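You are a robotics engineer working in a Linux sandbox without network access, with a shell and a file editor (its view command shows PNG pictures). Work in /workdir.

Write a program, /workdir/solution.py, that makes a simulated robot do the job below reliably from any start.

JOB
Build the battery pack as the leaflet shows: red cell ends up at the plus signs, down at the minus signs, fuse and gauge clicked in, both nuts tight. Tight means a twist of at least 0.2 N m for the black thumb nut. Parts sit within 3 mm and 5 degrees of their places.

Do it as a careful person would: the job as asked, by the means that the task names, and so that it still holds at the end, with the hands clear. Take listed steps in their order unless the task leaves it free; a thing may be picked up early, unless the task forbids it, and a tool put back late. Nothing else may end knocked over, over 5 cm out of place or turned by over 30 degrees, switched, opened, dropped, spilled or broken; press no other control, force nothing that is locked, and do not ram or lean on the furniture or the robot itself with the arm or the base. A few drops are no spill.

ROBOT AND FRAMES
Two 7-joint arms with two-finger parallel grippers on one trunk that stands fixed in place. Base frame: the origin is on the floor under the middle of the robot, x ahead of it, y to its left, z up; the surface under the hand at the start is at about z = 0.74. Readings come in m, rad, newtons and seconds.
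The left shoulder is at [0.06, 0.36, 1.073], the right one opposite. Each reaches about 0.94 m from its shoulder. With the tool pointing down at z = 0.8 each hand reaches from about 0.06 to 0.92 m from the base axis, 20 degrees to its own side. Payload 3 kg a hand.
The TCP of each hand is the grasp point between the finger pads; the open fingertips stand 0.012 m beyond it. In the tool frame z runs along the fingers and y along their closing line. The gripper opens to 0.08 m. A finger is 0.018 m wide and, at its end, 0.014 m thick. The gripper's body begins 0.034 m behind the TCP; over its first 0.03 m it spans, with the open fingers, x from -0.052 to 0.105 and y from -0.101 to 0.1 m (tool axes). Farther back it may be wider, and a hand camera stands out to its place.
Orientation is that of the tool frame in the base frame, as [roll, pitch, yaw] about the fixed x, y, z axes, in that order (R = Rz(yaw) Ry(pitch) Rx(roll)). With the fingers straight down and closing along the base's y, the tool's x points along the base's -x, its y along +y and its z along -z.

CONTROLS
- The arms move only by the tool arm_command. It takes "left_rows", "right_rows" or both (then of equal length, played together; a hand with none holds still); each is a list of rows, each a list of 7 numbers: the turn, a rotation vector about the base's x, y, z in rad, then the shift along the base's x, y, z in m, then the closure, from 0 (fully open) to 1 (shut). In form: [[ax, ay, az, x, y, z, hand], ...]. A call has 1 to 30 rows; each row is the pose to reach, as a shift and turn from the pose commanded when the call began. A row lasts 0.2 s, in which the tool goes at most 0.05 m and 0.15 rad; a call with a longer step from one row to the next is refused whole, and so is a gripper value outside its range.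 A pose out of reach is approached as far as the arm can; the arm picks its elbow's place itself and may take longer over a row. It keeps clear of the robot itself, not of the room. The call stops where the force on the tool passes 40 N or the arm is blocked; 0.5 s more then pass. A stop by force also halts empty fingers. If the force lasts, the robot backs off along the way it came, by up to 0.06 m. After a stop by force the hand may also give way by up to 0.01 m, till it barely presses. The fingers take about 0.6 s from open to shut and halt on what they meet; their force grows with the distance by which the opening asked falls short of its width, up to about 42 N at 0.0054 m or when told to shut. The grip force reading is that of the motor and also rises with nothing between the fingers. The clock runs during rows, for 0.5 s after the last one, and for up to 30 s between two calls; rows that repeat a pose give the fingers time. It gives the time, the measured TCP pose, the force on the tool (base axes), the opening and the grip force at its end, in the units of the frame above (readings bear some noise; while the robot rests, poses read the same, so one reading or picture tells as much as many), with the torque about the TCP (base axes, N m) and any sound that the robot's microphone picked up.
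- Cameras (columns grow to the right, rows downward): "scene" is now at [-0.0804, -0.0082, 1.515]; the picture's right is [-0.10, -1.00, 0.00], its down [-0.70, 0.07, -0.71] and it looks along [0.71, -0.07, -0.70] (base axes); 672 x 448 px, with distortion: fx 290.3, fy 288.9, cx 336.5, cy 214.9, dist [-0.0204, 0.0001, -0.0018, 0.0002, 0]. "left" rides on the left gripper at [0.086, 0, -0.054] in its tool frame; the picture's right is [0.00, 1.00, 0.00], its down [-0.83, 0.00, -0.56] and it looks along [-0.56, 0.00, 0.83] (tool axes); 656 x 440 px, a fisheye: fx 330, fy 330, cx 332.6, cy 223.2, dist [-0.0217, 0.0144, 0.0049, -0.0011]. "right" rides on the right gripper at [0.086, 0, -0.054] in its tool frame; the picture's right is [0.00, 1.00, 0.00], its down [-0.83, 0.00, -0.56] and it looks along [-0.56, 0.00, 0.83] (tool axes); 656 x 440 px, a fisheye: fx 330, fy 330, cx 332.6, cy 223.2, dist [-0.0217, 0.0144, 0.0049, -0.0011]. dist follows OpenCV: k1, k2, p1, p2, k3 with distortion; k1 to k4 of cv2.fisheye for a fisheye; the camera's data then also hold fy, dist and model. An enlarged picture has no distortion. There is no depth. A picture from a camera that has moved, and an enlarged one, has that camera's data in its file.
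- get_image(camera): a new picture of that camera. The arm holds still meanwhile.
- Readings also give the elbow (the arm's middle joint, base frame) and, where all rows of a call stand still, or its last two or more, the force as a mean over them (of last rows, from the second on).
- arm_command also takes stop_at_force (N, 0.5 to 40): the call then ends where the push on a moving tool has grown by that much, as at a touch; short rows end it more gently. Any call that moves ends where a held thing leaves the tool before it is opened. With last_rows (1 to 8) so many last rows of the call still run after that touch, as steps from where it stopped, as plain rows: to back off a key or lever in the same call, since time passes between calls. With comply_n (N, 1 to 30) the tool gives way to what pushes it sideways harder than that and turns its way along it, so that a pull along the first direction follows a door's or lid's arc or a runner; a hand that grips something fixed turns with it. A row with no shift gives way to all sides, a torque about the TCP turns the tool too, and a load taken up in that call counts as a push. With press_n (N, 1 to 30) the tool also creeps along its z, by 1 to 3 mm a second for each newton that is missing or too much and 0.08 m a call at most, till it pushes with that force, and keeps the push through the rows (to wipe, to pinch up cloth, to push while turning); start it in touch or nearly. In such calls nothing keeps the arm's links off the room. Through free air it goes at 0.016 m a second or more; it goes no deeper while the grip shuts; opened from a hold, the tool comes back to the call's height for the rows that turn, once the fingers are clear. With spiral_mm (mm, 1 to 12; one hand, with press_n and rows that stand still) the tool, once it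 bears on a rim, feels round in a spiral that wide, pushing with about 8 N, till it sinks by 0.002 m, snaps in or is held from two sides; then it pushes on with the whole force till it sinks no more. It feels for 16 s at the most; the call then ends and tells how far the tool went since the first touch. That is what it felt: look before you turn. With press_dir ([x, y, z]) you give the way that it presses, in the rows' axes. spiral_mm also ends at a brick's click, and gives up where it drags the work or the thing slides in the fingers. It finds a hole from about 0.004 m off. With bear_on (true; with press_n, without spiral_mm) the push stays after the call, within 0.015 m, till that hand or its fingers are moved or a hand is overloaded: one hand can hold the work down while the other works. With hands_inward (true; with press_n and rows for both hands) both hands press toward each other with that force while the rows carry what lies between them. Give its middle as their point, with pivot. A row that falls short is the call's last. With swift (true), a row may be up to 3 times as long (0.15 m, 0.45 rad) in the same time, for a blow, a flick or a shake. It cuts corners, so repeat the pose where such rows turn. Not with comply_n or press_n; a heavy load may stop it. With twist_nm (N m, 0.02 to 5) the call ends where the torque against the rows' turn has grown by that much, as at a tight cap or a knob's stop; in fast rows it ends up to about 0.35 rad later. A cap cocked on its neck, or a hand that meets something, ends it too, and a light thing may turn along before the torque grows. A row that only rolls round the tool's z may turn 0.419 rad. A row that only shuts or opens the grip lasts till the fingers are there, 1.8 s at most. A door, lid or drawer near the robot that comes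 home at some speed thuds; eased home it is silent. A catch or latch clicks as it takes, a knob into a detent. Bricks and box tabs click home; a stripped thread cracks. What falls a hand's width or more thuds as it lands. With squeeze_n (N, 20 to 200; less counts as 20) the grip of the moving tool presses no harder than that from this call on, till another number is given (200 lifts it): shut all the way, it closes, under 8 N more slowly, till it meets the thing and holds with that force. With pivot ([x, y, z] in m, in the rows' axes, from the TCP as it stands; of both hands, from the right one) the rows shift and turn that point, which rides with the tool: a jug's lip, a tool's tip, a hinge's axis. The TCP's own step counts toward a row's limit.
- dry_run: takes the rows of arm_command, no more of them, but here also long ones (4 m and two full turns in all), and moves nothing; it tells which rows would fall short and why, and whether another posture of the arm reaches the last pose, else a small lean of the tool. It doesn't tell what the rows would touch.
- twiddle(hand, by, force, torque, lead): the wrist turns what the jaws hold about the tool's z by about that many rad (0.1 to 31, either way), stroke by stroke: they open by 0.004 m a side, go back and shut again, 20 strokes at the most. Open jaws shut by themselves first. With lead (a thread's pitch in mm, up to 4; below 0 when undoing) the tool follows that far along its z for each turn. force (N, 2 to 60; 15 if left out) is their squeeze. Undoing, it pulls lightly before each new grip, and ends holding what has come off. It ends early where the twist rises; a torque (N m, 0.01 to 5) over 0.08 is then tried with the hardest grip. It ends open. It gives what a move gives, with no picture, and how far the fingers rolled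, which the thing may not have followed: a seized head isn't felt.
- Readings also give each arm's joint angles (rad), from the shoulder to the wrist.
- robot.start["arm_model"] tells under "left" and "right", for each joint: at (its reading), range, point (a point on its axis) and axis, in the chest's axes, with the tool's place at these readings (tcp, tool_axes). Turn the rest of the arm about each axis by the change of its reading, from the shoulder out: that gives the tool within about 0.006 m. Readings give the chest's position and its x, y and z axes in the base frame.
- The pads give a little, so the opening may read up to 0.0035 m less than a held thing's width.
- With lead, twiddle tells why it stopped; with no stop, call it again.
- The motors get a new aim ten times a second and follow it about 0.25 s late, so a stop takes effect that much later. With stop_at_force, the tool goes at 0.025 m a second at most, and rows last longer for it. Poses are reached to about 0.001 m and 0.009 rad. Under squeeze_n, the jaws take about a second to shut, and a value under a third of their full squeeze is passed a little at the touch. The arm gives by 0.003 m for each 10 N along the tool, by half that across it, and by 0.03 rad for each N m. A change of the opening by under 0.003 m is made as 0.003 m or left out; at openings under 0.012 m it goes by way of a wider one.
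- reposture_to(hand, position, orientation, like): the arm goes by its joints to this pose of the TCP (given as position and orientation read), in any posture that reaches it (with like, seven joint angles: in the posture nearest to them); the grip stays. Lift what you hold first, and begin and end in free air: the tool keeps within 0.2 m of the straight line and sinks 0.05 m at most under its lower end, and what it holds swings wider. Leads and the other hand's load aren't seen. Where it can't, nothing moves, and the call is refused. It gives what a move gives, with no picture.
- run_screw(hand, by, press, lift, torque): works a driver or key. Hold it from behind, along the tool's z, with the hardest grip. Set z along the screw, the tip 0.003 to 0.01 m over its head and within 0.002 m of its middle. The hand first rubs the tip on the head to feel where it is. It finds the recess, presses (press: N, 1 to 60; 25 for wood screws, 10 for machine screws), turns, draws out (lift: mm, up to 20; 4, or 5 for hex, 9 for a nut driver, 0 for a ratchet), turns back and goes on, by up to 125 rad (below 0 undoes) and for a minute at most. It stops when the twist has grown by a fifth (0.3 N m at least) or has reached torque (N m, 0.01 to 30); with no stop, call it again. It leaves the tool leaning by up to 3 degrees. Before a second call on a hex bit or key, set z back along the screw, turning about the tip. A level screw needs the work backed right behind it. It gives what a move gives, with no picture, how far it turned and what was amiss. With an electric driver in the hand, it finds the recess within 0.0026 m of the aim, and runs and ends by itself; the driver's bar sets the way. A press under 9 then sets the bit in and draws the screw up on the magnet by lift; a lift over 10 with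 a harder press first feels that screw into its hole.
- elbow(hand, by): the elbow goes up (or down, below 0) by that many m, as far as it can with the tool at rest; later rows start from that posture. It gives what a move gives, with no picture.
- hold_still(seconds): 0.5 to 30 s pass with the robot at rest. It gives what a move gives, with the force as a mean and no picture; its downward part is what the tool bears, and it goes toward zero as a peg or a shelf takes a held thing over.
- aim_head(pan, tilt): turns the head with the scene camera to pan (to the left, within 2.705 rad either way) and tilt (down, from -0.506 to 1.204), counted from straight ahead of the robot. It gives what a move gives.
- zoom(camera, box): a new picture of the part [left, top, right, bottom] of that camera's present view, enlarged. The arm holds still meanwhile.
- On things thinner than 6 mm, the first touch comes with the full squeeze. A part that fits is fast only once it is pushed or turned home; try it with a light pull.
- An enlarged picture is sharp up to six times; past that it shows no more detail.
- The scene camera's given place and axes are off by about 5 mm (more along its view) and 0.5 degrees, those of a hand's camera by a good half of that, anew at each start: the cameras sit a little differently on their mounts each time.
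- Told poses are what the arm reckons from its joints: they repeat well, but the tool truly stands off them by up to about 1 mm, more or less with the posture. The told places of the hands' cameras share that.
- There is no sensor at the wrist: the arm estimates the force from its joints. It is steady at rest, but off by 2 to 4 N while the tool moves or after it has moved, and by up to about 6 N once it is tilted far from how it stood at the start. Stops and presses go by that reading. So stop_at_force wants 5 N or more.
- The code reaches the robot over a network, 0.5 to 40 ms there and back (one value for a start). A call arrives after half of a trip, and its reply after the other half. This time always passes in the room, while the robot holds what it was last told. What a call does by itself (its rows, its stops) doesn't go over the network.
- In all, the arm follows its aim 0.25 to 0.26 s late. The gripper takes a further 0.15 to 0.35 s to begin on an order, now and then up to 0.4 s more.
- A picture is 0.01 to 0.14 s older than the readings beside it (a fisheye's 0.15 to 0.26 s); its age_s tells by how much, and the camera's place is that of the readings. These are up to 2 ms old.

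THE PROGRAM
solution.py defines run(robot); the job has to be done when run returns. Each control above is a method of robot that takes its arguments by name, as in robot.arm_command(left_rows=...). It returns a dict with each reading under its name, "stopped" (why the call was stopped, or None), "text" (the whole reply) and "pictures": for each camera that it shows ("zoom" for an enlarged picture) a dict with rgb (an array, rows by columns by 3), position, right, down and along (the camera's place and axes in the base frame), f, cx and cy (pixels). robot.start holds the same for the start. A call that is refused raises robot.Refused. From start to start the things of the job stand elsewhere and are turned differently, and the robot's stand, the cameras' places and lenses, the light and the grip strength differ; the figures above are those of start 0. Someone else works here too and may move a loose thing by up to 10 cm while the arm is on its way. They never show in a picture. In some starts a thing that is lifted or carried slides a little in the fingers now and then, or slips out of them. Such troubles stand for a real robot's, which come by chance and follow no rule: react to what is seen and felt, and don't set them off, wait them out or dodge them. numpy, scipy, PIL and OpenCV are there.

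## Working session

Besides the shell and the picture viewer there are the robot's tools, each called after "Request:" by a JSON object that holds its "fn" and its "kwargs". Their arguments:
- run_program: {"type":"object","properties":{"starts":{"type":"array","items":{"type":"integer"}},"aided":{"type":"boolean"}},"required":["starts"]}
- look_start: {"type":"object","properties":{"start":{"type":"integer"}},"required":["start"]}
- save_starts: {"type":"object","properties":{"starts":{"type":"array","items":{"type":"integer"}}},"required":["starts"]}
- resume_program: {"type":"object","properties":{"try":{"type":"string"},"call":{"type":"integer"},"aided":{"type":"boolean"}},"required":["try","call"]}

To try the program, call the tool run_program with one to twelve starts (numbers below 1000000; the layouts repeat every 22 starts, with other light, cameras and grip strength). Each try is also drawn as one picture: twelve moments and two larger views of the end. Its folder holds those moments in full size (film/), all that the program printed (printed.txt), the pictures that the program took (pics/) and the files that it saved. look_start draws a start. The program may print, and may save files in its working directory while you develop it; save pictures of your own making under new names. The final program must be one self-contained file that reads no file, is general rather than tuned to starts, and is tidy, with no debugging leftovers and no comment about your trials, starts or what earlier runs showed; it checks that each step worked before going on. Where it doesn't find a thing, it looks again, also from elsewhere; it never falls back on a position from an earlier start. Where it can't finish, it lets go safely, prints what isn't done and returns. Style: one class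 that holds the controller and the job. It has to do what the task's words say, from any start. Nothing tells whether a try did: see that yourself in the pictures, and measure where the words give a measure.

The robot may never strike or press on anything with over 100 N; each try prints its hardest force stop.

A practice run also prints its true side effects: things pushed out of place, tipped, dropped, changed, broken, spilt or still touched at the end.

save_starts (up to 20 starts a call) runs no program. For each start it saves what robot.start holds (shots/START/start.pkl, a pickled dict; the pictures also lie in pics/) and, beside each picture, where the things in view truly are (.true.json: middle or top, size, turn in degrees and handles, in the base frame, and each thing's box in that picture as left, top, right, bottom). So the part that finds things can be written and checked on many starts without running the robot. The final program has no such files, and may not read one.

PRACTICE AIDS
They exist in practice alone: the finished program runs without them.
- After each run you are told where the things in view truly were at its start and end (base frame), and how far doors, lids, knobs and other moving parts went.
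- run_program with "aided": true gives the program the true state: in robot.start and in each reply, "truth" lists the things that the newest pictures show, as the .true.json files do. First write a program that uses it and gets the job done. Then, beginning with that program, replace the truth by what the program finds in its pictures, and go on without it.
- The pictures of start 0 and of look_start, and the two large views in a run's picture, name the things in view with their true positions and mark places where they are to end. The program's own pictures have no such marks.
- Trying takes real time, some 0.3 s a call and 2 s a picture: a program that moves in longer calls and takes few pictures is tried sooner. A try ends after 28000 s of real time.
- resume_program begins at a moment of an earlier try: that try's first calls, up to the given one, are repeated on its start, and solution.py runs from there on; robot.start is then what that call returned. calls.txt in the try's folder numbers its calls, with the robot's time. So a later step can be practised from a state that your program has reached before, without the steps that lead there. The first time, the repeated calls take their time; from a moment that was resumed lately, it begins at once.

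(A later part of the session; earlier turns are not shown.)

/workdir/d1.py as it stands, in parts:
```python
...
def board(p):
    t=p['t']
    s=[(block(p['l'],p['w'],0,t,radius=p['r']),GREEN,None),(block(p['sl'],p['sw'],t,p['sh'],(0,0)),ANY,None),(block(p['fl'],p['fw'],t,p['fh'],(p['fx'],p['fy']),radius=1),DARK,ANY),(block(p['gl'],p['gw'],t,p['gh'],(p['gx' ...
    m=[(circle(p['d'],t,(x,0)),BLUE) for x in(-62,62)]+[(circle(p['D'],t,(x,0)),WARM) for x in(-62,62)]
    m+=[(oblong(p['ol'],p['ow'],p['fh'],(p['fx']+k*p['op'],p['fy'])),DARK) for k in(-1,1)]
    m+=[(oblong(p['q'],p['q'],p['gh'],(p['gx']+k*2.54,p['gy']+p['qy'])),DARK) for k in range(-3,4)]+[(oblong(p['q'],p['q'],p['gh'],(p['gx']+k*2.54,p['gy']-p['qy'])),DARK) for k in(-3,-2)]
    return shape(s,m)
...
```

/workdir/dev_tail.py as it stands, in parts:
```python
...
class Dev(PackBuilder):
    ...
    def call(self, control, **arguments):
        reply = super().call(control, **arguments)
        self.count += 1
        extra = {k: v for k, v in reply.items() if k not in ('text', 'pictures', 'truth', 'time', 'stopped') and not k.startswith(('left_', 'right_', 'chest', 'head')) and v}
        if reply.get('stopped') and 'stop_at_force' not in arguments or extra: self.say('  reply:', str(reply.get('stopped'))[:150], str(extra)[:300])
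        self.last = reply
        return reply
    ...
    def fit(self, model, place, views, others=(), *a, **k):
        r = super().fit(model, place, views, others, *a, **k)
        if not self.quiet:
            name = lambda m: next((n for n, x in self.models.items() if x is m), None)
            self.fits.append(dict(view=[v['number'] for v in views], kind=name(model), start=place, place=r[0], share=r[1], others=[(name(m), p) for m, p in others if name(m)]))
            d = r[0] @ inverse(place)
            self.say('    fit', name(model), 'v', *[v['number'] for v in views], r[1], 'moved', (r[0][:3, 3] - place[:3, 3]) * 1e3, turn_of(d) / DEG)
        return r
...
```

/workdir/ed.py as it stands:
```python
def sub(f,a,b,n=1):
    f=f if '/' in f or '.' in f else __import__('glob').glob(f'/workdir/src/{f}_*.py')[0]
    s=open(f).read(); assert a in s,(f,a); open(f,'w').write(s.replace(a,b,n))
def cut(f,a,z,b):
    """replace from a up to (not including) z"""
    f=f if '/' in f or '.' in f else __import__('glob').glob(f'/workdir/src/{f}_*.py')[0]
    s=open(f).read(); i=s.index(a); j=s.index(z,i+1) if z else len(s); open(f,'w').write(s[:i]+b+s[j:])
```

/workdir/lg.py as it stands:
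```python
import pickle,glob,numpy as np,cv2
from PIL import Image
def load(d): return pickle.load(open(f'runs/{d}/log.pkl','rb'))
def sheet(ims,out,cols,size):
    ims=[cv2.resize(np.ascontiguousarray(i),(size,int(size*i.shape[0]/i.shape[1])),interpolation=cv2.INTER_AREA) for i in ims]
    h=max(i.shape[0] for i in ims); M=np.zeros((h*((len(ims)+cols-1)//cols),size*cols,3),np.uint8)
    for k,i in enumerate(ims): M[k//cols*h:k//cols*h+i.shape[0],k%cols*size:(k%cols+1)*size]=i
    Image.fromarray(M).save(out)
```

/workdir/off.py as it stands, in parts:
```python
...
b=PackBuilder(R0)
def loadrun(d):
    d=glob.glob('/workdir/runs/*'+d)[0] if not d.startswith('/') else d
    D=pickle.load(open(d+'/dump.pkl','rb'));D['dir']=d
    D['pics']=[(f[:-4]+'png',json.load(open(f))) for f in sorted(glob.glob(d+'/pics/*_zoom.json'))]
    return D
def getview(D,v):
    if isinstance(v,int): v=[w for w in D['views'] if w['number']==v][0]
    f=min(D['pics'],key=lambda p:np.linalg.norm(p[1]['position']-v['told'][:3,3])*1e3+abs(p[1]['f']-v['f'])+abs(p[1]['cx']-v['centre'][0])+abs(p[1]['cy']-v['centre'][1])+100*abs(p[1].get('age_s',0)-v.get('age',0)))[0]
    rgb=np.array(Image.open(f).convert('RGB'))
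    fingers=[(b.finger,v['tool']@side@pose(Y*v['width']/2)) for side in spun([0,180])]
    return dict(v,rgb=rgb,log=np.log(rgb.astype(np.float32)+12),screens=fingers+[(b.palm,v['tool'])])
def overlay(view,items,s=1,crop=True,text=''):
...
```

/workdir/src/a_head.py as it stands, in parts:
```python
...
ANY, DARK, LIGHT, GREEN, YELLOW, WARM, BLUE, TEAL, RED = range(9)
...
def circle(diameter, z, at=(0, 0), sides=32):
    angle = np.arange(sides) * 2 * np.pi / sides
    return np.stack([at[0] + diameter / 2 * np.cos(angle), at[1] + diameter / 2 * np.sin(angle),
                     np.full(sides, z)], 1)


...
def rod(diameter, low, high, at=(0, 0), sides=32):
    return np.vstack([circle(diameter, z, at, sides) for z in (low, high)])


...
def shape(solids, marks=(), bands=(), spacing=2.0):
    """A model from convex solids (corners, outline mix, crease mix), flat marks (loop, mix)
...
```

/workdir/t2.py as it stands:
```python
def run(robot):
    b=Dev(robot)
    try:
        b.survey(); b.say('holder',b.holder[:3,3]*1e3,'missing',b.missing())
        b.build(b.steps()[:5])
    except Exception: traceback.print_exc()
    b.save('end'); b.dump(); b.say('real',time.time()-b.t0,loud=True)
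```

```bash
cd /workdir
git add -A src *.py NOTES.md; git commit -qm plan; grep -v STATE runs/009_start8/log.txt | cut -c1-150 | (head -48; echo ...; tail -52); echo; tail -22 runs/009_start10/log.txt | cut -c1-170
```

```text
[1 4s]   reply: None {"left joints allow a turn about the tool's z of": [4.363, -3.142]}
[2 6s]   reply: None {"right joints allow a turn about the tool's z of": [1.396, -4.189]}
[4 9s]   reply: None {"right joints allow a turn about the tool's z of": [2.094, -5.061]}
[6 12s]   reply: None {"right joints allow a turn about the tool's z of": [3.316, -3.316]}
[8 15s]   reply: None {"right joints allow a turn about the tool's z of": [2.967, -2.967]}
[10 20s]   reply: None {"right joints allow a turn about the tool's z of": [0.873, -5.76]}
[12 23s]   reply: None {"right joints allow a turn about the tool's z of": [1.92, -4.363]}
[14 26s]   reply: None {"right joints allow a turn about the tool's z of": [2.269, -3.84]}
[16 28s]   reply: None {"right joints allow a turn about the tool's z of": [2.094, -3.491]}
[18 30s]   reply: None {"right joints allow a turn about the tool's z of": [1.745, -4.014]}
[20 33s]   reply: None {"right joints allow a turn about the tool's z of": [3.142, -4.363]}
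[21 36s]   reply: None {"left joints allow a turn about the tool's z of": [3.316, -3.316]}
[23 39s]   reply: None {"left joints allow a turn about the tool's z of": [2.618, -3.491]}
[25 45s]   reply: None {"left joints allow a turn about the tool's z of": [5.236, -0.873]}
[26 46s]   reply: None {"left joints allow a turn about the tool's z of": [5.585, -0.524]}
[28 49s]   reply: None {"left joints allow a turn about the tool's z of": [5.061, -1.92]}
[30 52s]   reply: None {"left joints allow a turn about the tool's z of": [4.189, -1.745]}
[32 54s]   reply: None {"left joints allow a turn about the tool's z of": [3.84, -2.269]}
[34 56s]   reply: None {"left joints allow a turn about the tool's z of": [3.665, -1.745]}
[36 58s]   reply: None {"left joints allow a turn about the tool's z of": [4.189, -1.571]}
[38 91s]   reply: None {"left joints allow a turn about the tool's z of": [4.363, -3.142]}
[39 94s]   reply: None {"right joints allow a turn about the tool's z of": [3.316, -3.665]}
[41 98s]   reply: None {"right joints allow a turn about the tool's z of": [1.745, -5.411]}
[42 98s]   study fuse [197.6 -26.1   3.4] tilt 89.5 yaw 138.7 0.61
[43 103s]   reply: None {"right joints allow a turn about the tool's z of": [3.491, -3.316]}
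[45 107s]   reply: None {"right joints allow a turn about the tool's z of": [1.92, -5.061]}
[46 107s]   study gauge [341.4  24.7   7.1] tilt 89.5 yaw 159.8 0.57
[46 107s] holder [674.7 -50.  747.4] missing []
[46 107s] HOP cell right goal  cost 0.00 lean 0 0 from [-213.7  -39.1   32.4] tilt 0.1 yaw 90.0 real 162
[47 116s]   reply: None {"right joints allow a turn about the tool's z of": [2.967, -3.142]}
[48 116s]     fit cell v 48 0.52 moved [1.6 1.  0. ] [ 0. -0.  0.]
[49 116s]   reply: None {"right joints allow a turn about the tool's z of": [2.967, -3.142]}
[50 119s]   reply: None {"right joints allow a turn about the tool's z of": [2.967, -3.142]}
[50 119s]   lower  short -0.08 xy [0.  0.1] F [1.8 0.  0.2]
[51 120s]   reply: None {"right joints allow a turn about the tool's z of": [2.967, -3.142]}
[51 120s]   lower  short -0.18 xy [ 0.1 -0.5] F [ 0.7 -0.7  0.1]
[52 121s]   reply: None {"right joints allow a turn about the tool's z of": [2.967, -3.142]}
[52 121s]   jaws 0.00 -> 17.40
[53 125s]   reply: None {"right joints allow a turn about the tool's z of": [3.316, -3.316]}
[54 125s]     fit cell v 54 0.53 moved [ 0.4  1.5 -1.4] [-1.8  0.9 -0.2]
[54 125s]     fit cell v 54 0.53 moved [ 2.2  8.1 -2.1] [ 9.7 -2.2 -0.2]
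[54 125s]     fit cell v 54 0.58 moved [-1.7 -7.2 -0.6] [-11.3   3.4  -0.2]
[54 125s]     fit holder v 54 0.84 moved [0.8 0.1 0.8] [ 0.1  0.  -0. ]
[55 126s]   reply: None {"right joints allow a turn about the tool's z of": [3.316, -3.316]}
[56 129s]   reply: None {"right joints allow a turn about the tool's z of": [3.316, -3.316]}
[56 129s]   lower  short 0.13 xy [ 0.  -0.2] F [1.2 0.2 0.4]
[57 130s]   reply: None {"right joints allow a turn about the tool's z of": [3.316, -3.316]}
[57 130s]   jaws 26.25 -> 26.10
...
[178 345s]   lower  short -0.24 xy [-0.1 -0.1] F [ 0.2 -1.   0.6]
[179 346s]   reply: None {"left joints allow a turn about the tool's z of": [2.967, -3.316]}
[179 346s]   jaws 26.00 -> 25.50
[180 348s]   reply: None {"left joints allow a turn about the tool's z of": [2.967, -3.316]}
[181 348s]     fit link v 181 0.90 moved [-0.3  0.3  0.6] [-0.   0.2 -0.1]
[181 348s]   ended [24.4 -0.5 71.1] tilt 0.1 yaw 90.1 built
[181 348s] HOP link right goal  cost 0.23 lean 7 7 from [-81.4 -90.2  -0. ] tilt 0.1 yaw 138.4 real 398
[182 352s]   reply: None {"left joints allow a turn about the tool's z of": [4.363, -3.142]}
[183 356s]   reply: None {"right joints allow a turn about the tool's z of": [1.222, -5.585]}
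[184 356s]     fit link v 184 0.57 moved [2.  1.8 0.1] [-0.  -0.1  0.4]
[185 356s]   reply: None {"right joints allow a turn about the tool's z of": [1.222, -5.585]}
[186 359s]   reply: None {"right joints allow a turn about the tool's z of": [1.222, -5.585]}
[186 359s]   lower  short 0.17 xy [ 0.5 -0. ] F [ 0.6 -0.8  0.3]
[187 360s]   reply: None {"right joints allow a turn about the tool's z of": [1.222, -5.585]}
[187 360s]   lower  short 0.27 xy [0.5 0.2] F [ 0.3 -1.4  0.1]
[188 361s]   reply: None {"right joints allow a turn about the tool's z of": [1.222, -5.585]}
[188 361s]   jaws 0.00 -> 17.70
[189 367s]   reply: None {"right joints allow a turn about the tool's z of": [3.491, -3.142]}
[190 367s]     fit link v 190 0.94 moved [ 0.5 -1.7  1.1] [-0.2  0.1 -0.5]
[190 367s]     fit frame v 190 0.87 moved [ 0.6 -0.6  1.6] [0.1 0.  0.1]
[191 368s]   reply: None {"right joints allow a turn about the tool's z of": [3.665, -2.967]}
[192 370s]   reply: None {"right joints allow a turn about the tool's z of": [3.665, -2.967]}
[192 370s]   lower  short 0.02 xy [ 0.4 -0.4] F [0.6 0.  0.9]
[193 371s]   reply: None {"right joints allow a turn about the tool's z of": [3.665, -2.967]}
[193 371s]   jaws 26.00 -> 25.50
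[194 373s]   reply: None {"right joints allow a turn about the tool's z of": [3.491, -2.967]}
[195 373s]     fit link v 195 0.91 moved [-0.1  0.8  1.1] [ 0.1 -0.1  0.1]
[195 373s]   ended [-23.7   0.8  71.6] tilt 0.2 yaw -89.6 built
[195 373s] HOP board right goal  cost 0.26 lean 4 0 from [ 354.1 -143.1    2.7] tilt 4.3 yaw 157.9 real 420
[196 378s]   reply: None {"right joints allow a turn about the tool's z of": [0.873, -5.585]}
[197 381s]   reply: None {"right joints allow a turn about the tool's z of": [1.047, -6.283]}
[198 381s]     fit board v 198 0.86 moved [ 0.7 -0.6 -0.1] [ 0.3  0.4 -0. ]
[199 382s]   reply: None {"right joints allow a turn about the tool's z of": [1.047, -6.283]}
[200 384s]   reply: None {"right joints allow a turn about the tool's z of": [1.047, -6.283]}
[200 384s]   lower  short -0.10 xy [-0.1 -0.4] F [ 0.  -1.9  0.8]
[201 385s]   reply: None {"right joints allow a turn about the tool's z of": [1.047, -6.283]}
[201 385s]   lower  short 0.10 xy [ 0.2 -0.3] F [ 0.2 -0.8  0.1]
[202 387s]   reply: None {"right joints allow a turn about the tool's z of": [1.047, -6.283]}
[202 387s]   jaws 0.00 -> 29.00
[203 392s]   reply: None {"right joints allow a turn about the tool's z of": [2.443, -3.84]}
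[204 394s]   reply: None {"right joints allow a turn about the tool's z of": [3.665, -3.142]}
[205 394s]     fit board v 205 0.87 moved [0.4 0.1 0.4] [ 0.1  0.2 -0.2]
[205 394s]     fit holder v 205 0.71 moved [0.3 1.  0.3] [ 0.2  0.1 -0. ]
[206 396s]   reply: None {"right joints allow a turn about the tool's z of": [3.665, -2.967]}
[207 400s]   reply: None {"right joints allow a turn about the tool's z of": [3.665, -3.142]}
[207 400s]   lower  short 1.65 xy [ 0.3 -0.5] F [1.9 0.8 2.3]
[208 401s]   reply: None {"right joints allow a turn about the tool's z of": [3.665, -3.142]}
[208 401s]   jaws 38.00 -> 38.00
[209 403s]   reply: None {"right joints allow a turn about the tool's z of": [3.665, -2.967]}
[210 403s]     fit board v 210 0.88 moved [0.  0.4 1.4] [-0.   0.   0.1]
[210 403s]   ended [-0.6  0.8 81.4] tilt 0.1 yaw -0.1 built
[210 403s] real 444.93

[70 144s]   reply: None {"left joints allow a turn about the tool's z of": [3.491, -2.793]}
[71 149s]   reply: None {"left joints allow a turn about the tool's z of": [3.491, -2.793]}
[71 149s]   lower  short -0.19 xy [ 0.2 -0.5] F [-1.3 -2.  -0.3]
[72 150s]   reply: None {"left joints allow a turn about the tool's z of": [3.491, -2.793]}
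[72 150s]   jaws 26.25 -> 26.40
[73 152s]   reply: None {"left joints allow a turn about the tool's z of": [3.491, -2.793]}
[74 152s]     fit cell v 74 0.62 moved [-0.5  1.  -0.1] [0.4 0.2 0. ]
[74 152s]   ended [11.7 11.9 38.4] tilt 0.4 yaw 60.1 built
[74 152s] STATE 74 
[74 152s] HOP cell left goal  cost 0.04 lean 7 7 from [ -99.6 -116.9   32.4] tilt 0.0 yaw 90.0 real 216
[75 155s]   reply: None {"left joints allow a turn about the tool's z of": [4.014, -2.793]}
[76 155s]     fit cell v 76 0.56 moved [-0.7  0.4 -0. ] [-0.  0.  0.]
[77 155s]   reply: None {"left joints allow a turn about the tool's z of": [4.014, -2.793]}
[78 158s]   reply: None {"left joints allow a turn about the tool's z of": [4.014, -2.793]}
[78 158s]   lower  short 0.41 xy [0.  0.2] F [-0.5 -2.   0.6]
[79 159s]   reply: None {"left joints allow a turn about the tool's z of": [4.014, -2.793]}
[79 159s]   lower  short 0.11 xy [-0.3  0. ] F [-0.8 -1.6  1.9]
[80 160s]   reply: None {"left joints allow a turn about the tool's z of": [4.014, -2.793]}
[80 160s]   jaws 0.00 -> 17.20
[81 162s]   reply: stopped in row 5 (left hand): the held thing left the tool; the commanded pose is now the measured one {"left joints allow a turn about the tool's z of
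[81 162s] STATE 81 end
[81 162s] real 228.44bash: git: command not found
bash: git: command not found
```

View /workdir/runs/009_start8/film.png

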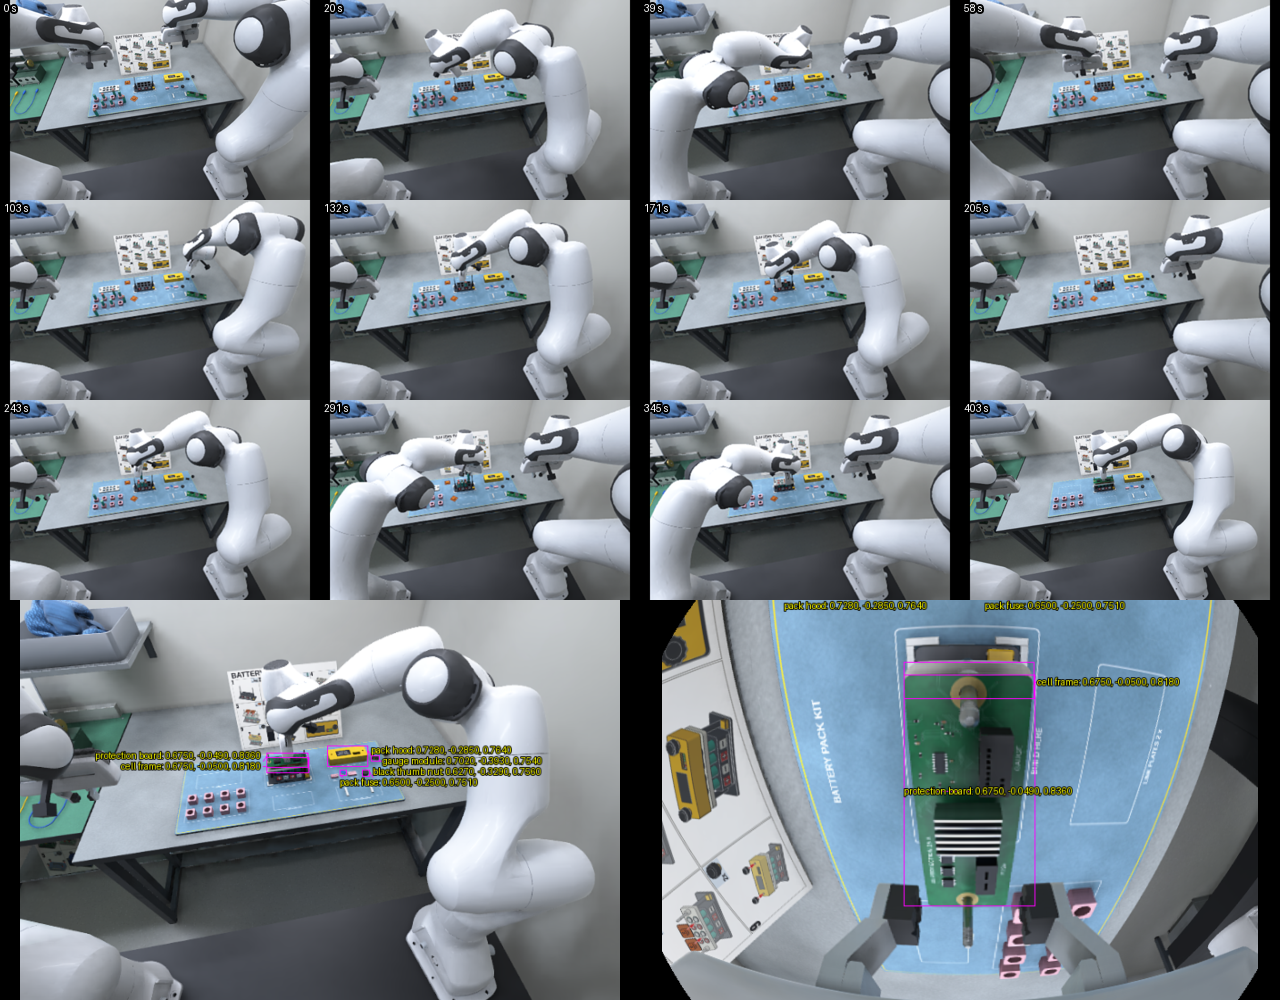

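```bash
cd /workdir; export OMP_NUM_THREADS=1; sed -i "s/not k.startswith(('left_', 'right_', 'chest', 'head'))/not k.startswith(('left', 'right', 'chest', 'head'))/" dev_tail.py; mkdir -p bak; cp -r src bak/src_009
cat > vf.py <<'EOF'
# vf.py RUN view[,view..] [cols size] : overlays of the fits made on those views
exec(open('off.py').read())
D=loadrun(sys.argv[1]);ims=[]
for n in map(int,sys.argv[2].split(',')):
    v=getview(D,n);best={}
    for f in D['fits']:
        if n in f['view'] and f['kind'] and (f['kind'] not in best or f['share']>best[f['kind']]['share']): best[f['kind']]=f
    items=[(k,f['place'],[(b.models[m],p) for m,p in f['others']]) for k,f in best.items()]
    ims.append(overlay(v,items,2,crop=len(sys.argv)>5,text=f"{n} "+' '.join(f"{k} {f['share']:.2f}" for k,f in best.items())))
sheet(ims,'v/a.png',int(sys.argv[3]) if len(sys.argv)>3 else 3,int(sys.argv[4]) if len(sys.argv)>4 else 600)
EOF
cat > lo.sh <<'EOF'
#!/bin/bash
# lo.sh RUN from to : compact log
awk -v a=${2:-0} -v z=${3:-99999} '{n=substr($1,2)+0; if(n>=a && n<=z) print}' runs/*$1/log.txt | grep -v -e STATE -e 'joints allow' | sed 's/  */ /g; s/ [0-9]*s\]/]/' | cut -c1-${W:-170}
EOF
chmod +x lo.sh; ./lo.sh 009_start8 57 178 | grep -v -e jaws -e 'lower short -\?0\.' ; python vf.py 009_start8 48,54,59,68,73,83 3 560
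```

```text
[59] fit cell v 59 0.62 moved [-0.2 -0.8 0.8] [-0.8 0.1 -0. ]
[59] ended [ 12.9 -11.3 39.3] tilt 0.6 yaw 75.1 built
[59] HOP cell right goal cost 0.00 lean 0 0 from [-146.7 -109.6 32.4] tilt 0.1 yaw 90.0 real 196
[61] fit cell v 61 0.53 moved [1.3 0.9 0. ] [ 0. 0. -0.]
[67] fit cell v 67 0.54 moved [ 0.4 1.7 -1.8] [-1.6 1.3 -0.2]
[67] fit cell v 67 0.54 moved [ 2.2 8.3 -2.5] [10. -1.8 -0.3]
[67] fit cell v 67 0.40 moved [-0.3 -2.6 -3.2] [-9.9 2.3 -0.1]
[67] fit cell v 67 0.23 moved [ 2.4 6.4 -3.3] [ 5. -2.5 0.5]
[67] fit cell v 67 0.31 moved [-1.8 -8.9 -1.1] [-13.8 3.9 0. ]
[67] fit cell v 67 0.28 moved [-0. 0.1 1.7] [ 3.8 -0.1 -0.2]
[67] fit cell v 67 0.24 moved [ 1.1 3.9 -2.7] [ 4. -0.8 -0.1]
[67] fit cell v 67 0.28 moved [-1.8 -6.7 1.1] [-7.6 3. 0.2]
[67] fit cell v 67 0.21 moved [ 2.1 5.4 -5.1] [ 6. -2.6 0.5]
[67] fit cell v 67 0.15 moved [ 0.1 2.6 -0. ] [-0.2 0.4 0.2]
[67] fit cell v 67 0.29 moved [-0.3 -0.3 -1. ] [2.8 0.3 0.1]
[67] fit cell v 67 0.27 moved [ 1.1 4.8 -2.1] [ 8.3 -1.5 -0.1]
[67] fit cell v 67 0.29 moved [-1.3 -5. 0.2] [-3.6 1.4 0.1]
[67] fit cell v 67 0.19 moved [ 2.1 5.7 -1.9] [ 6.8 -2.8 0.4]
[67] fit cell v 67 0.19 moved [-1. -6.2 0.8] [-5.2 0.5 -0.4]
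[67] fit holder v 67 0.80 moved [0.6 0.1 1.1] [0. 0. 0.]
[72] fit cell v 72 0.57 moved [-0.1 -1. 0.8] [-0.8 0.1 -0. ]
[72] ended [12.5 12.2 39.3] tilt 0.5 yaw 75.0 built
[72] HOP cell right goal cost 0.00 lean 0 0 from [-320.5 -187.2 32.4] tilt 0.1 yaw 90.0 real 229
[74] fit cell v 74 0.60 moved [ 1.4 0.4 -0. ] [0. 0. 0.]
[80] fit cell v 80 0.55 moved [-0.2 2.6 -1.8] [-1.9 0.8 -0.1]
[80] fit cell v 80 0.54 moved [-0.2 9.5 -2.5] [10.1 0.8 -0.1]
[80] fit cell v 80 0.63 moved [-0.2 -6.4 -0.8] [-11.7 1. 0. ]
[80] fit holder v 80 0.74 moved [ 0.4 -0.5 1.4] [-0.2 0.1 -0.2]
[85] fit cell v 85 0.54 moved [ 0.3 -0.5 0.7] [ 0.1 0. -0. ]
[85] ended [-35.7 -11. 39.2] tilt 0.2 yaw 74.8 built
[85] HOP cell left goal cost 0.03 lean 7 7 from [-280.4 -63.2 32.5] tilt 0.0 yaw 0.0 real 251
[88] fit cell v 88 0.53 moved [-0.6 0.7 -0. ] [0. 0. 0.]
[94] fit cell v 94 0.64 moved [-0.1 -0.9 -0.7] [-0.4 -0.1 0. ]
[94] fit holder v 94 0.68 moved [-0.2 0.1 0.3] [-0. 0.1 0.1]
[99] fit cell v 99 0.75 moved [ 1. -3.6 -4.4] [-3. -1.7 -0. ]
[99] ended [-32.6 13. 34.1] tilt 3.2 yaw -45.1 built
[99] HOP cell right goal cost 0.00 lean 0 0 from [-227. -125.3 32.4] tilt 0.1 yaw 90.0 real 273
[102] fit cell v 102 0.68 moved [1.4 1.3 0. ] [-0. -0. -0.]
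[108] fit cell v 108 0.58 moved [-0.6 -0.8 0.7] [-0.5 1.2 0.1]
[108] fit holder v 108 0.83 moved [0.4 0.7 0.9] [ 0. -0. 0.]
[110] lower STOP short 16.44 xy [ 0.7 -0.1] F [ 1.8 -0.3 0.1]
[111] press 8 {'spiral_mm': 3} moved [ 0.2 0.5 -29.7] F [1.5 0.5 0.5]
[114] fit cell v 114 0.69 moved [-0.2 -1.7 0.9] [-1.3 0.2 -0. ]
[114] ended [-11.5 -11.1 39.4] tilt 1.2 yaw 75.2 built
[114] HOP cell right goal cost 0.00 lean 0 0 from [-171.5 -63.4 32.4] tilt 0.1 yaw 90.0 real 300
[116] fit cell v 116 0.67 moved [1.5 2.4 0. ] [-0. -0. -0.]
[122] fit cell v 122 0.57 moved [-0.2 -0.8 0.3] [-0.8 1.2 0.2]
[122] fit holder v 122 0.79 moved [ 0.5 -0. 1.5] [-0.1 0.1 -0.1]
[127] fit cell v 127 0.79 moved [-0.1 -0.2 0.9] [-1.1 0. -0. ]
[127] ended [-11.7 12.1 39.4] tilt 1.3 yaw 74.9 built
[127] HOP cell left goal cost 0.00 lean 0 0 from [-280.7 -125.5 32.4] tilt 0.1 yaw 90.0 real 318
[130] fit cell v 130 0.64 moved [0.4 0.5 0. ] [-0. 0. -0.]
[136] fit cell v 136 0.52 moved [ 0.3 -0.7 -0.6] [ 0.5 -0.7 0. ]
[136] fit cell v 136 0.41 moved [ 1.9 -6.7 -1.5] [-7.6 -2.4 -0. ]
[136] fit cell v 136 0.40 moved [-1.1 3.8 -0.3] [2.9 0.6 0.1]
[136] fit cell v 136 0.12 moved [ 1.4 0.2 -2.4] [-0.4 -1. -0.4]
[136] fit cell v 136 0.25 moved [-1.8 2.2 -3.4] [ 7.2 3.2 -0.6]
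[136] fit cell v 136 0.35 moved [ 0.3 -0.9 2.1] [-0.3 -0.3 -0. ]
[136] fit cell v 136 0.22 moved [ 1. -0.9 0.1] [ 1.2 -1.1 -0.3]
[136] fit cell v 136 0.40 moved [-1.1 3.7 4.6] [3. 0.6 0.1]
[136] fit cell v 136 0.15 moved [ 1. -0.3 -1.1] [-0.9 -0.4 -0. ]
[136] fit cell v 136 0.25 moved [-1.8 7.6 2.5] [9.7 1.7 0.3]
[136] fit cell v 136 0.28 moved [-0.1 0.3 -0.3] [ 2.7 0.8 -0. ]
[136] fit cell v 136 0.16 moved [ 0.8 -3.6 -2.8] [-1.9 0.1 0.1]
[136] fit cell v 136 0.26 moved [ 0.5 -0.5 -0.8] [-2.6 -1.5 0.2]
[136] fit cell v 136 0.17 moved [ 1.3 -1.2 0.7] [-2.2 -1.5 -0.4]
[136] fit cell v 136 0.15 moved [-1.5 6. -1.2] [6.1 1.2 0.2]
[136] fit holder v 136 0.70 moved [-0.5 -0.1 0.1] [0.1 0.1 0. ]
[141] fit cell v 141 0.81 moved [-0.9 0.6 0. ] [-0.2 0.3 0. ]
[141] ended [35.5 11.1 38.5] tilt 0.3 yaw 74.8 built
[141] HOP cell left goal cost 0.00 lean 0 0 from [-334.7 -63.4 32.4] tilt 0.1 yaw 90.0 real 339
[143] fit cell v 143 0.68 moved [ 0.6 -0.3 0. ] [-0. 0. 0.]
[149] fit cell v 149 0.57 moved [-0.5 0.4 -0.4] [ 1.2 0.5 -0.1]
[149] fit holder v 149 0.73 moved [-0.3 0.1 -0.1] [0. 0.2 0.1]
[154] fit cell v 154 0.78 moved [-0.2 -0.3 0.5] [-0.1 0.3 0. ]
[154] ended [ 36.2 -12.8 39. ] tilt 0.4 yaw 120.0 built
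[154] HOP frame left goal cost 0.68 lean 8 7 from [-253.1 33.3 -1.4] tilt 1.5 yaw 179.9 real 357
[156] fit frame v 156 0.94 moved [0.2 0.2 1.3] [0.7 1.4 0.2]
[163] fit frame v 163 0.86 moved [-0.1 -0.7 0.1] [ 0.1 -0. 0. ]
[163] fit holder v 163 0.63 moved [-0.2 0.2 -0.2] [-0. 0. 0.1]
[165] lower short 1.14 xy [ 0.1 -0.7] F [ 1.6 -0.7 3.6]
[168] fit frame v 168 0.87 moved [-0.6 -0.2 0.7] [-0.2 0.3 -0. ]
[168] ended [ 0.6 -0.5 59.7] tilt 0.2 yaw 0.2 built
[168] HOP link left goal cost 0.00 lean 0 0 from [-119.6 80.8 -0. ] tilt 0.1 yaw 89.5 real 384
[170] fit link v 170 0.85 moved [0.4 0.9 0.1] [-0.1 0. 0. ]
[176] fit link v 176 0.89 moved [-0.1 0.1 0.1] [-0.1 0. 0.3]
[176] fit frame v 176 0.87 moved [-0.3 -0.6 0.9] [ 0. -0. 0.2]Traceback (most recent call last):
  File "/workdir/vf.py", line 5, in <module>
    v=getview(D,n);best={}
  File "<string>", line 14, in getview
IndexError: list index out of range
```

View /workdir/v/a.png

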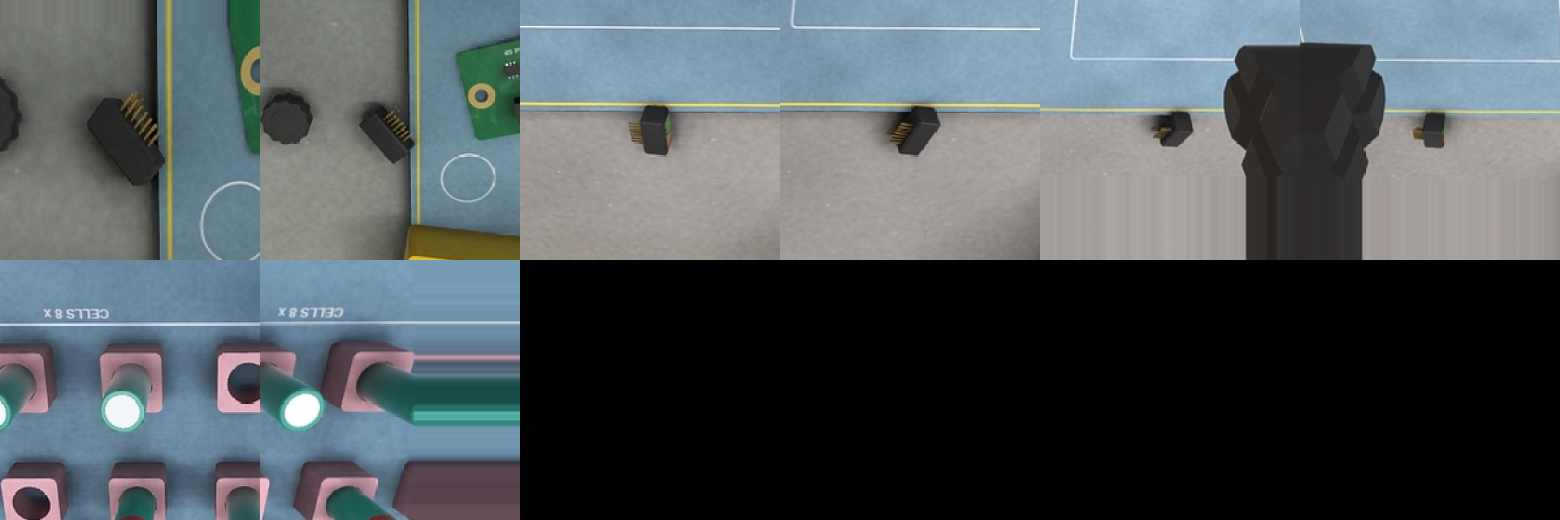

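```bash
cd /workdir; export OMP_NUM_THREADS=1; python vf.py 009_start8 48,54,59,108,136,141 3 620 crop
```

```text
(no output)
```

View /workdir/v/a.png

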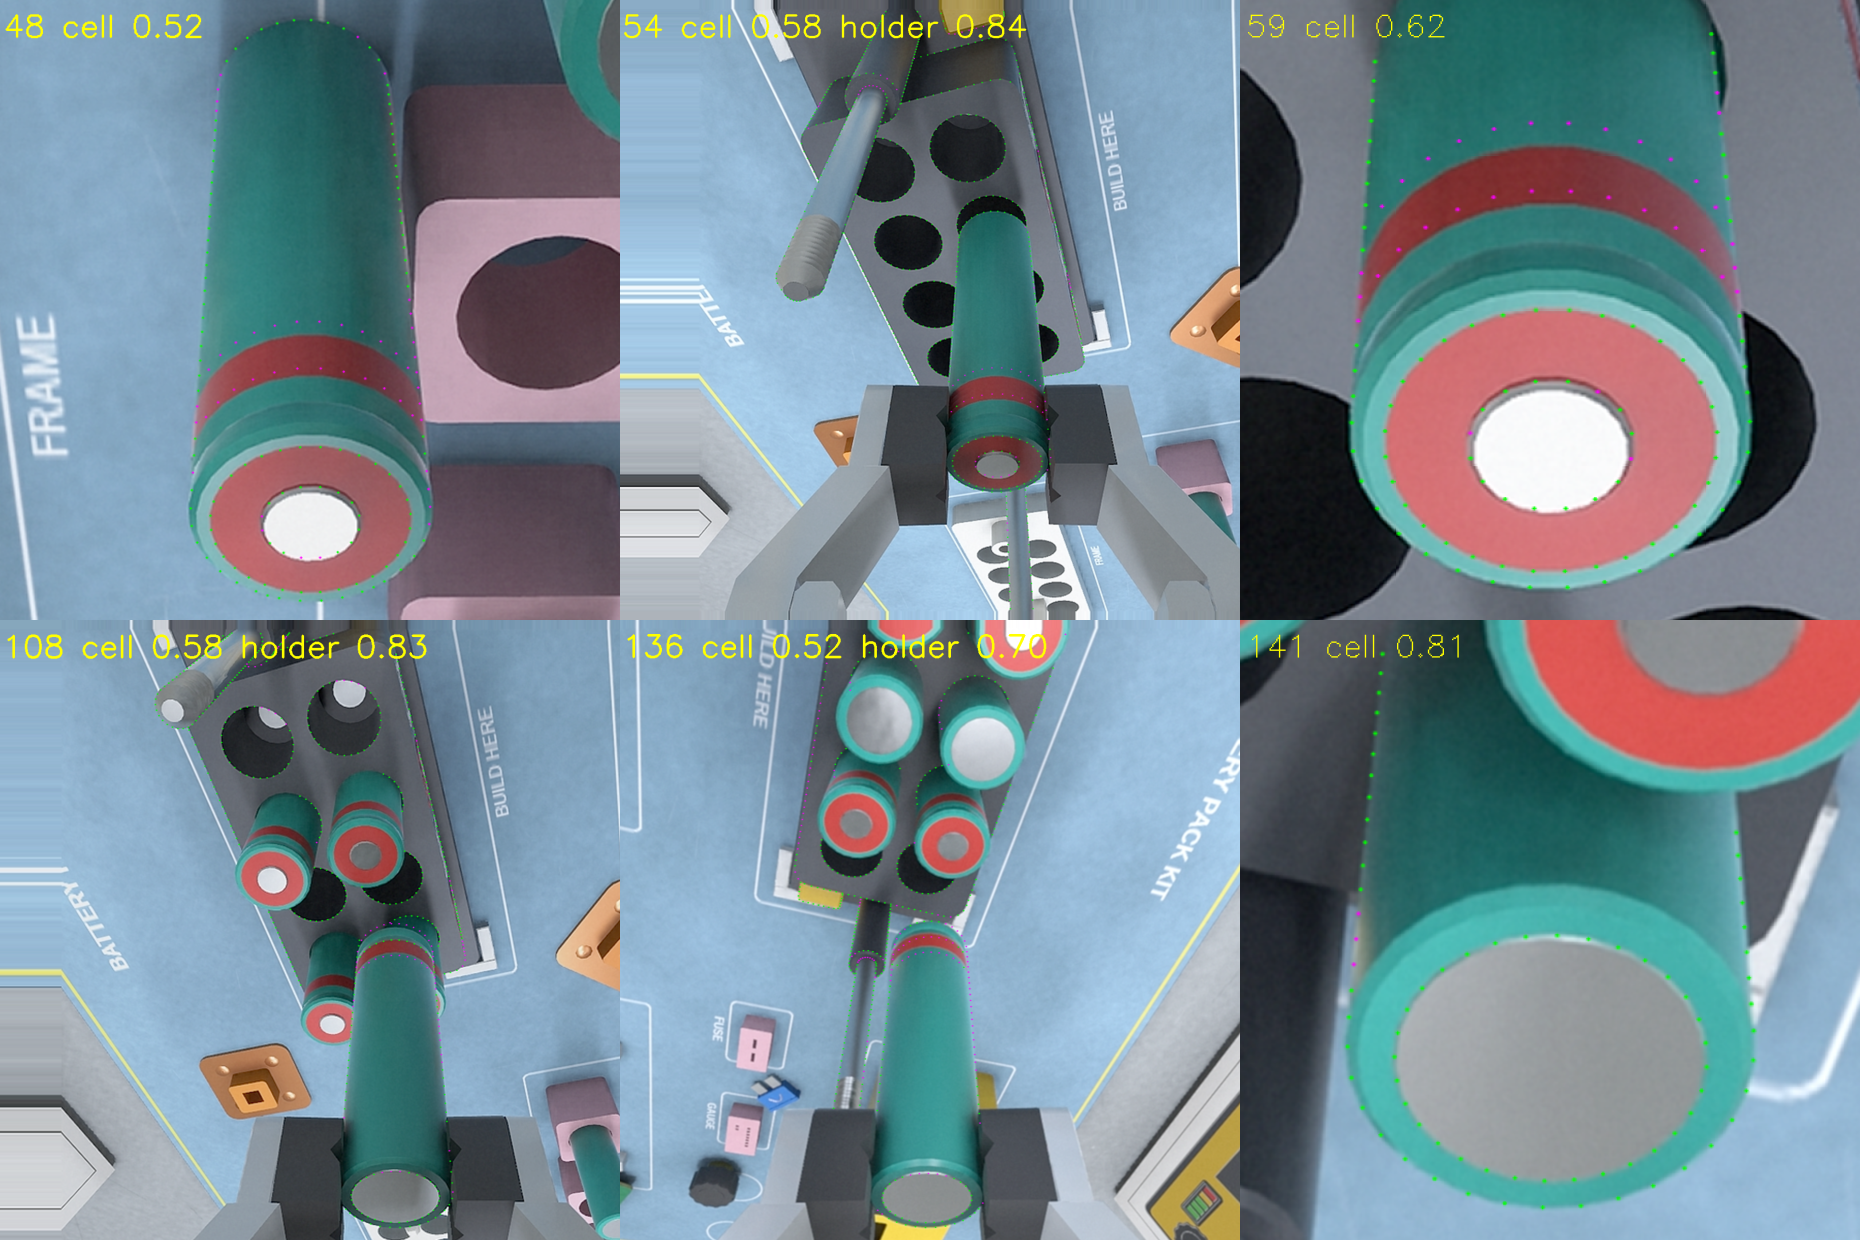

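```bash
cd /workdir; export OMP_NUM_THREADS=1; cat > dimfit.py <<'EOF'
exec(open('off.py').read())
def collect(runs,kind,nums=None):
    S=[]
    for r in runs:
        D=loadrun(r);best={}
        for f in D['fits']:
            if f['kind']==kind and len(f['view'])==1 and (nums is None or f['view'][0] in nums):
                n=f['view'][0]
                if n not in best or f['share']>best[n]['share']: best[n]=f
        S+=[(getview(D,n),f['place'],[(b.models[m],p) for m,p in f['others']]) for n,f in best.items() if f['share']>.4]
    return S
def dimfit(make,P,S,spread=(2,2,2,2,2,2),rounds=(0.6,0.3,0.15,0.08),reach=1):
    S=[list(s) for s in S]
    def score(P,keep=False):
        m=make(**P);t=[]
        for s in S:
            p,sh=b.fit(m,s[1],[s[0]],s[2],spread,reach if keep else 0.4);t.append(sh)
            if keep: s[1]=p
        return np.mean(t)
    for step in rounds:
        score(P,True);best=score(P)
        for k in P:
            for sg in(1,-1):
                moved=False
                while True:
                    Q=dict(P);Q[k]=round(P[k]+sg*step,2);sc=score(Q)
                    if sc>best+.001: best,P,moved=sc,Q,True
                    else: break
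                if moved: break
        print(step,round(best,3),P,flush=True)
    return P
EOF
cat > p5.py <<'EOF'
exec(open('dimfit.py').read())
def make(D=18.1,lo=20.8,hi=26,rd=15.2,rz=32,bd=7.4,bz=32.5,gd=14,ch=.6,top=32):
    return shape([(np.vstack([rod(D,-32.5+ch,top-ch), rod(D-2*ch,-32.5,top)]), TEAL, None)],
                 [(circle(rd, top), RED), (circle(bd, bz, sides=16), BLUE), (circle(gd, -32.5)[::-1], RED)],
                 [(circle(D+.01, hi), Z, RED), (circle(D+.01, lo), -Z, RED)])
S=collect(['009_start8'],'cell',(48,54,59,61,67,80,88,94,102,108,122,130,136,141,149))
dimfit(make,dict(D=18.1,lo=20.8,hi=26,rd=15.2,bd=7.4,bz=32.5,gd=14,ch=.6,top=32),S,(2,2,2,1,1,.1),reach=2)
EOF
time python p5.py
```

```text
0.6 0.731 {'D': 18.1, 'lo': 20.8, 'hi': 26, 'rd': 15.2, 'bd': 7.4, 'bz': 31.9, 'gd': 14, 'ch': 0.6, 'top': 32}
0.3 0.806 {'D': 18.4, 'lo': 21.1, 'hi': 26, 'rd': 15.2, 'bd': 7.4, 'bz': 31.9, 'gd': 14, 'ch': 0.6, 'top': 32}
0.15 0.808 {'D': 18.4, 'lo': 20.95, 'hi': 26, 'rd': 15.2, 'bd': 7.4, 'bz': 31.9, 'gd': 14, 'ch': 0.6, 'top': 32}
0.08 0.812 {'D': 18.4, 'lo': 21.03, 'hi': 26, 'rd': 15.2, 'bd': 7.4, 'bz': 31.9, 'gd': 14, 'ch': 0.68, 'top': 32}
real	0m13.869s
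user	0m13.599s
sys	0m0.167s
```

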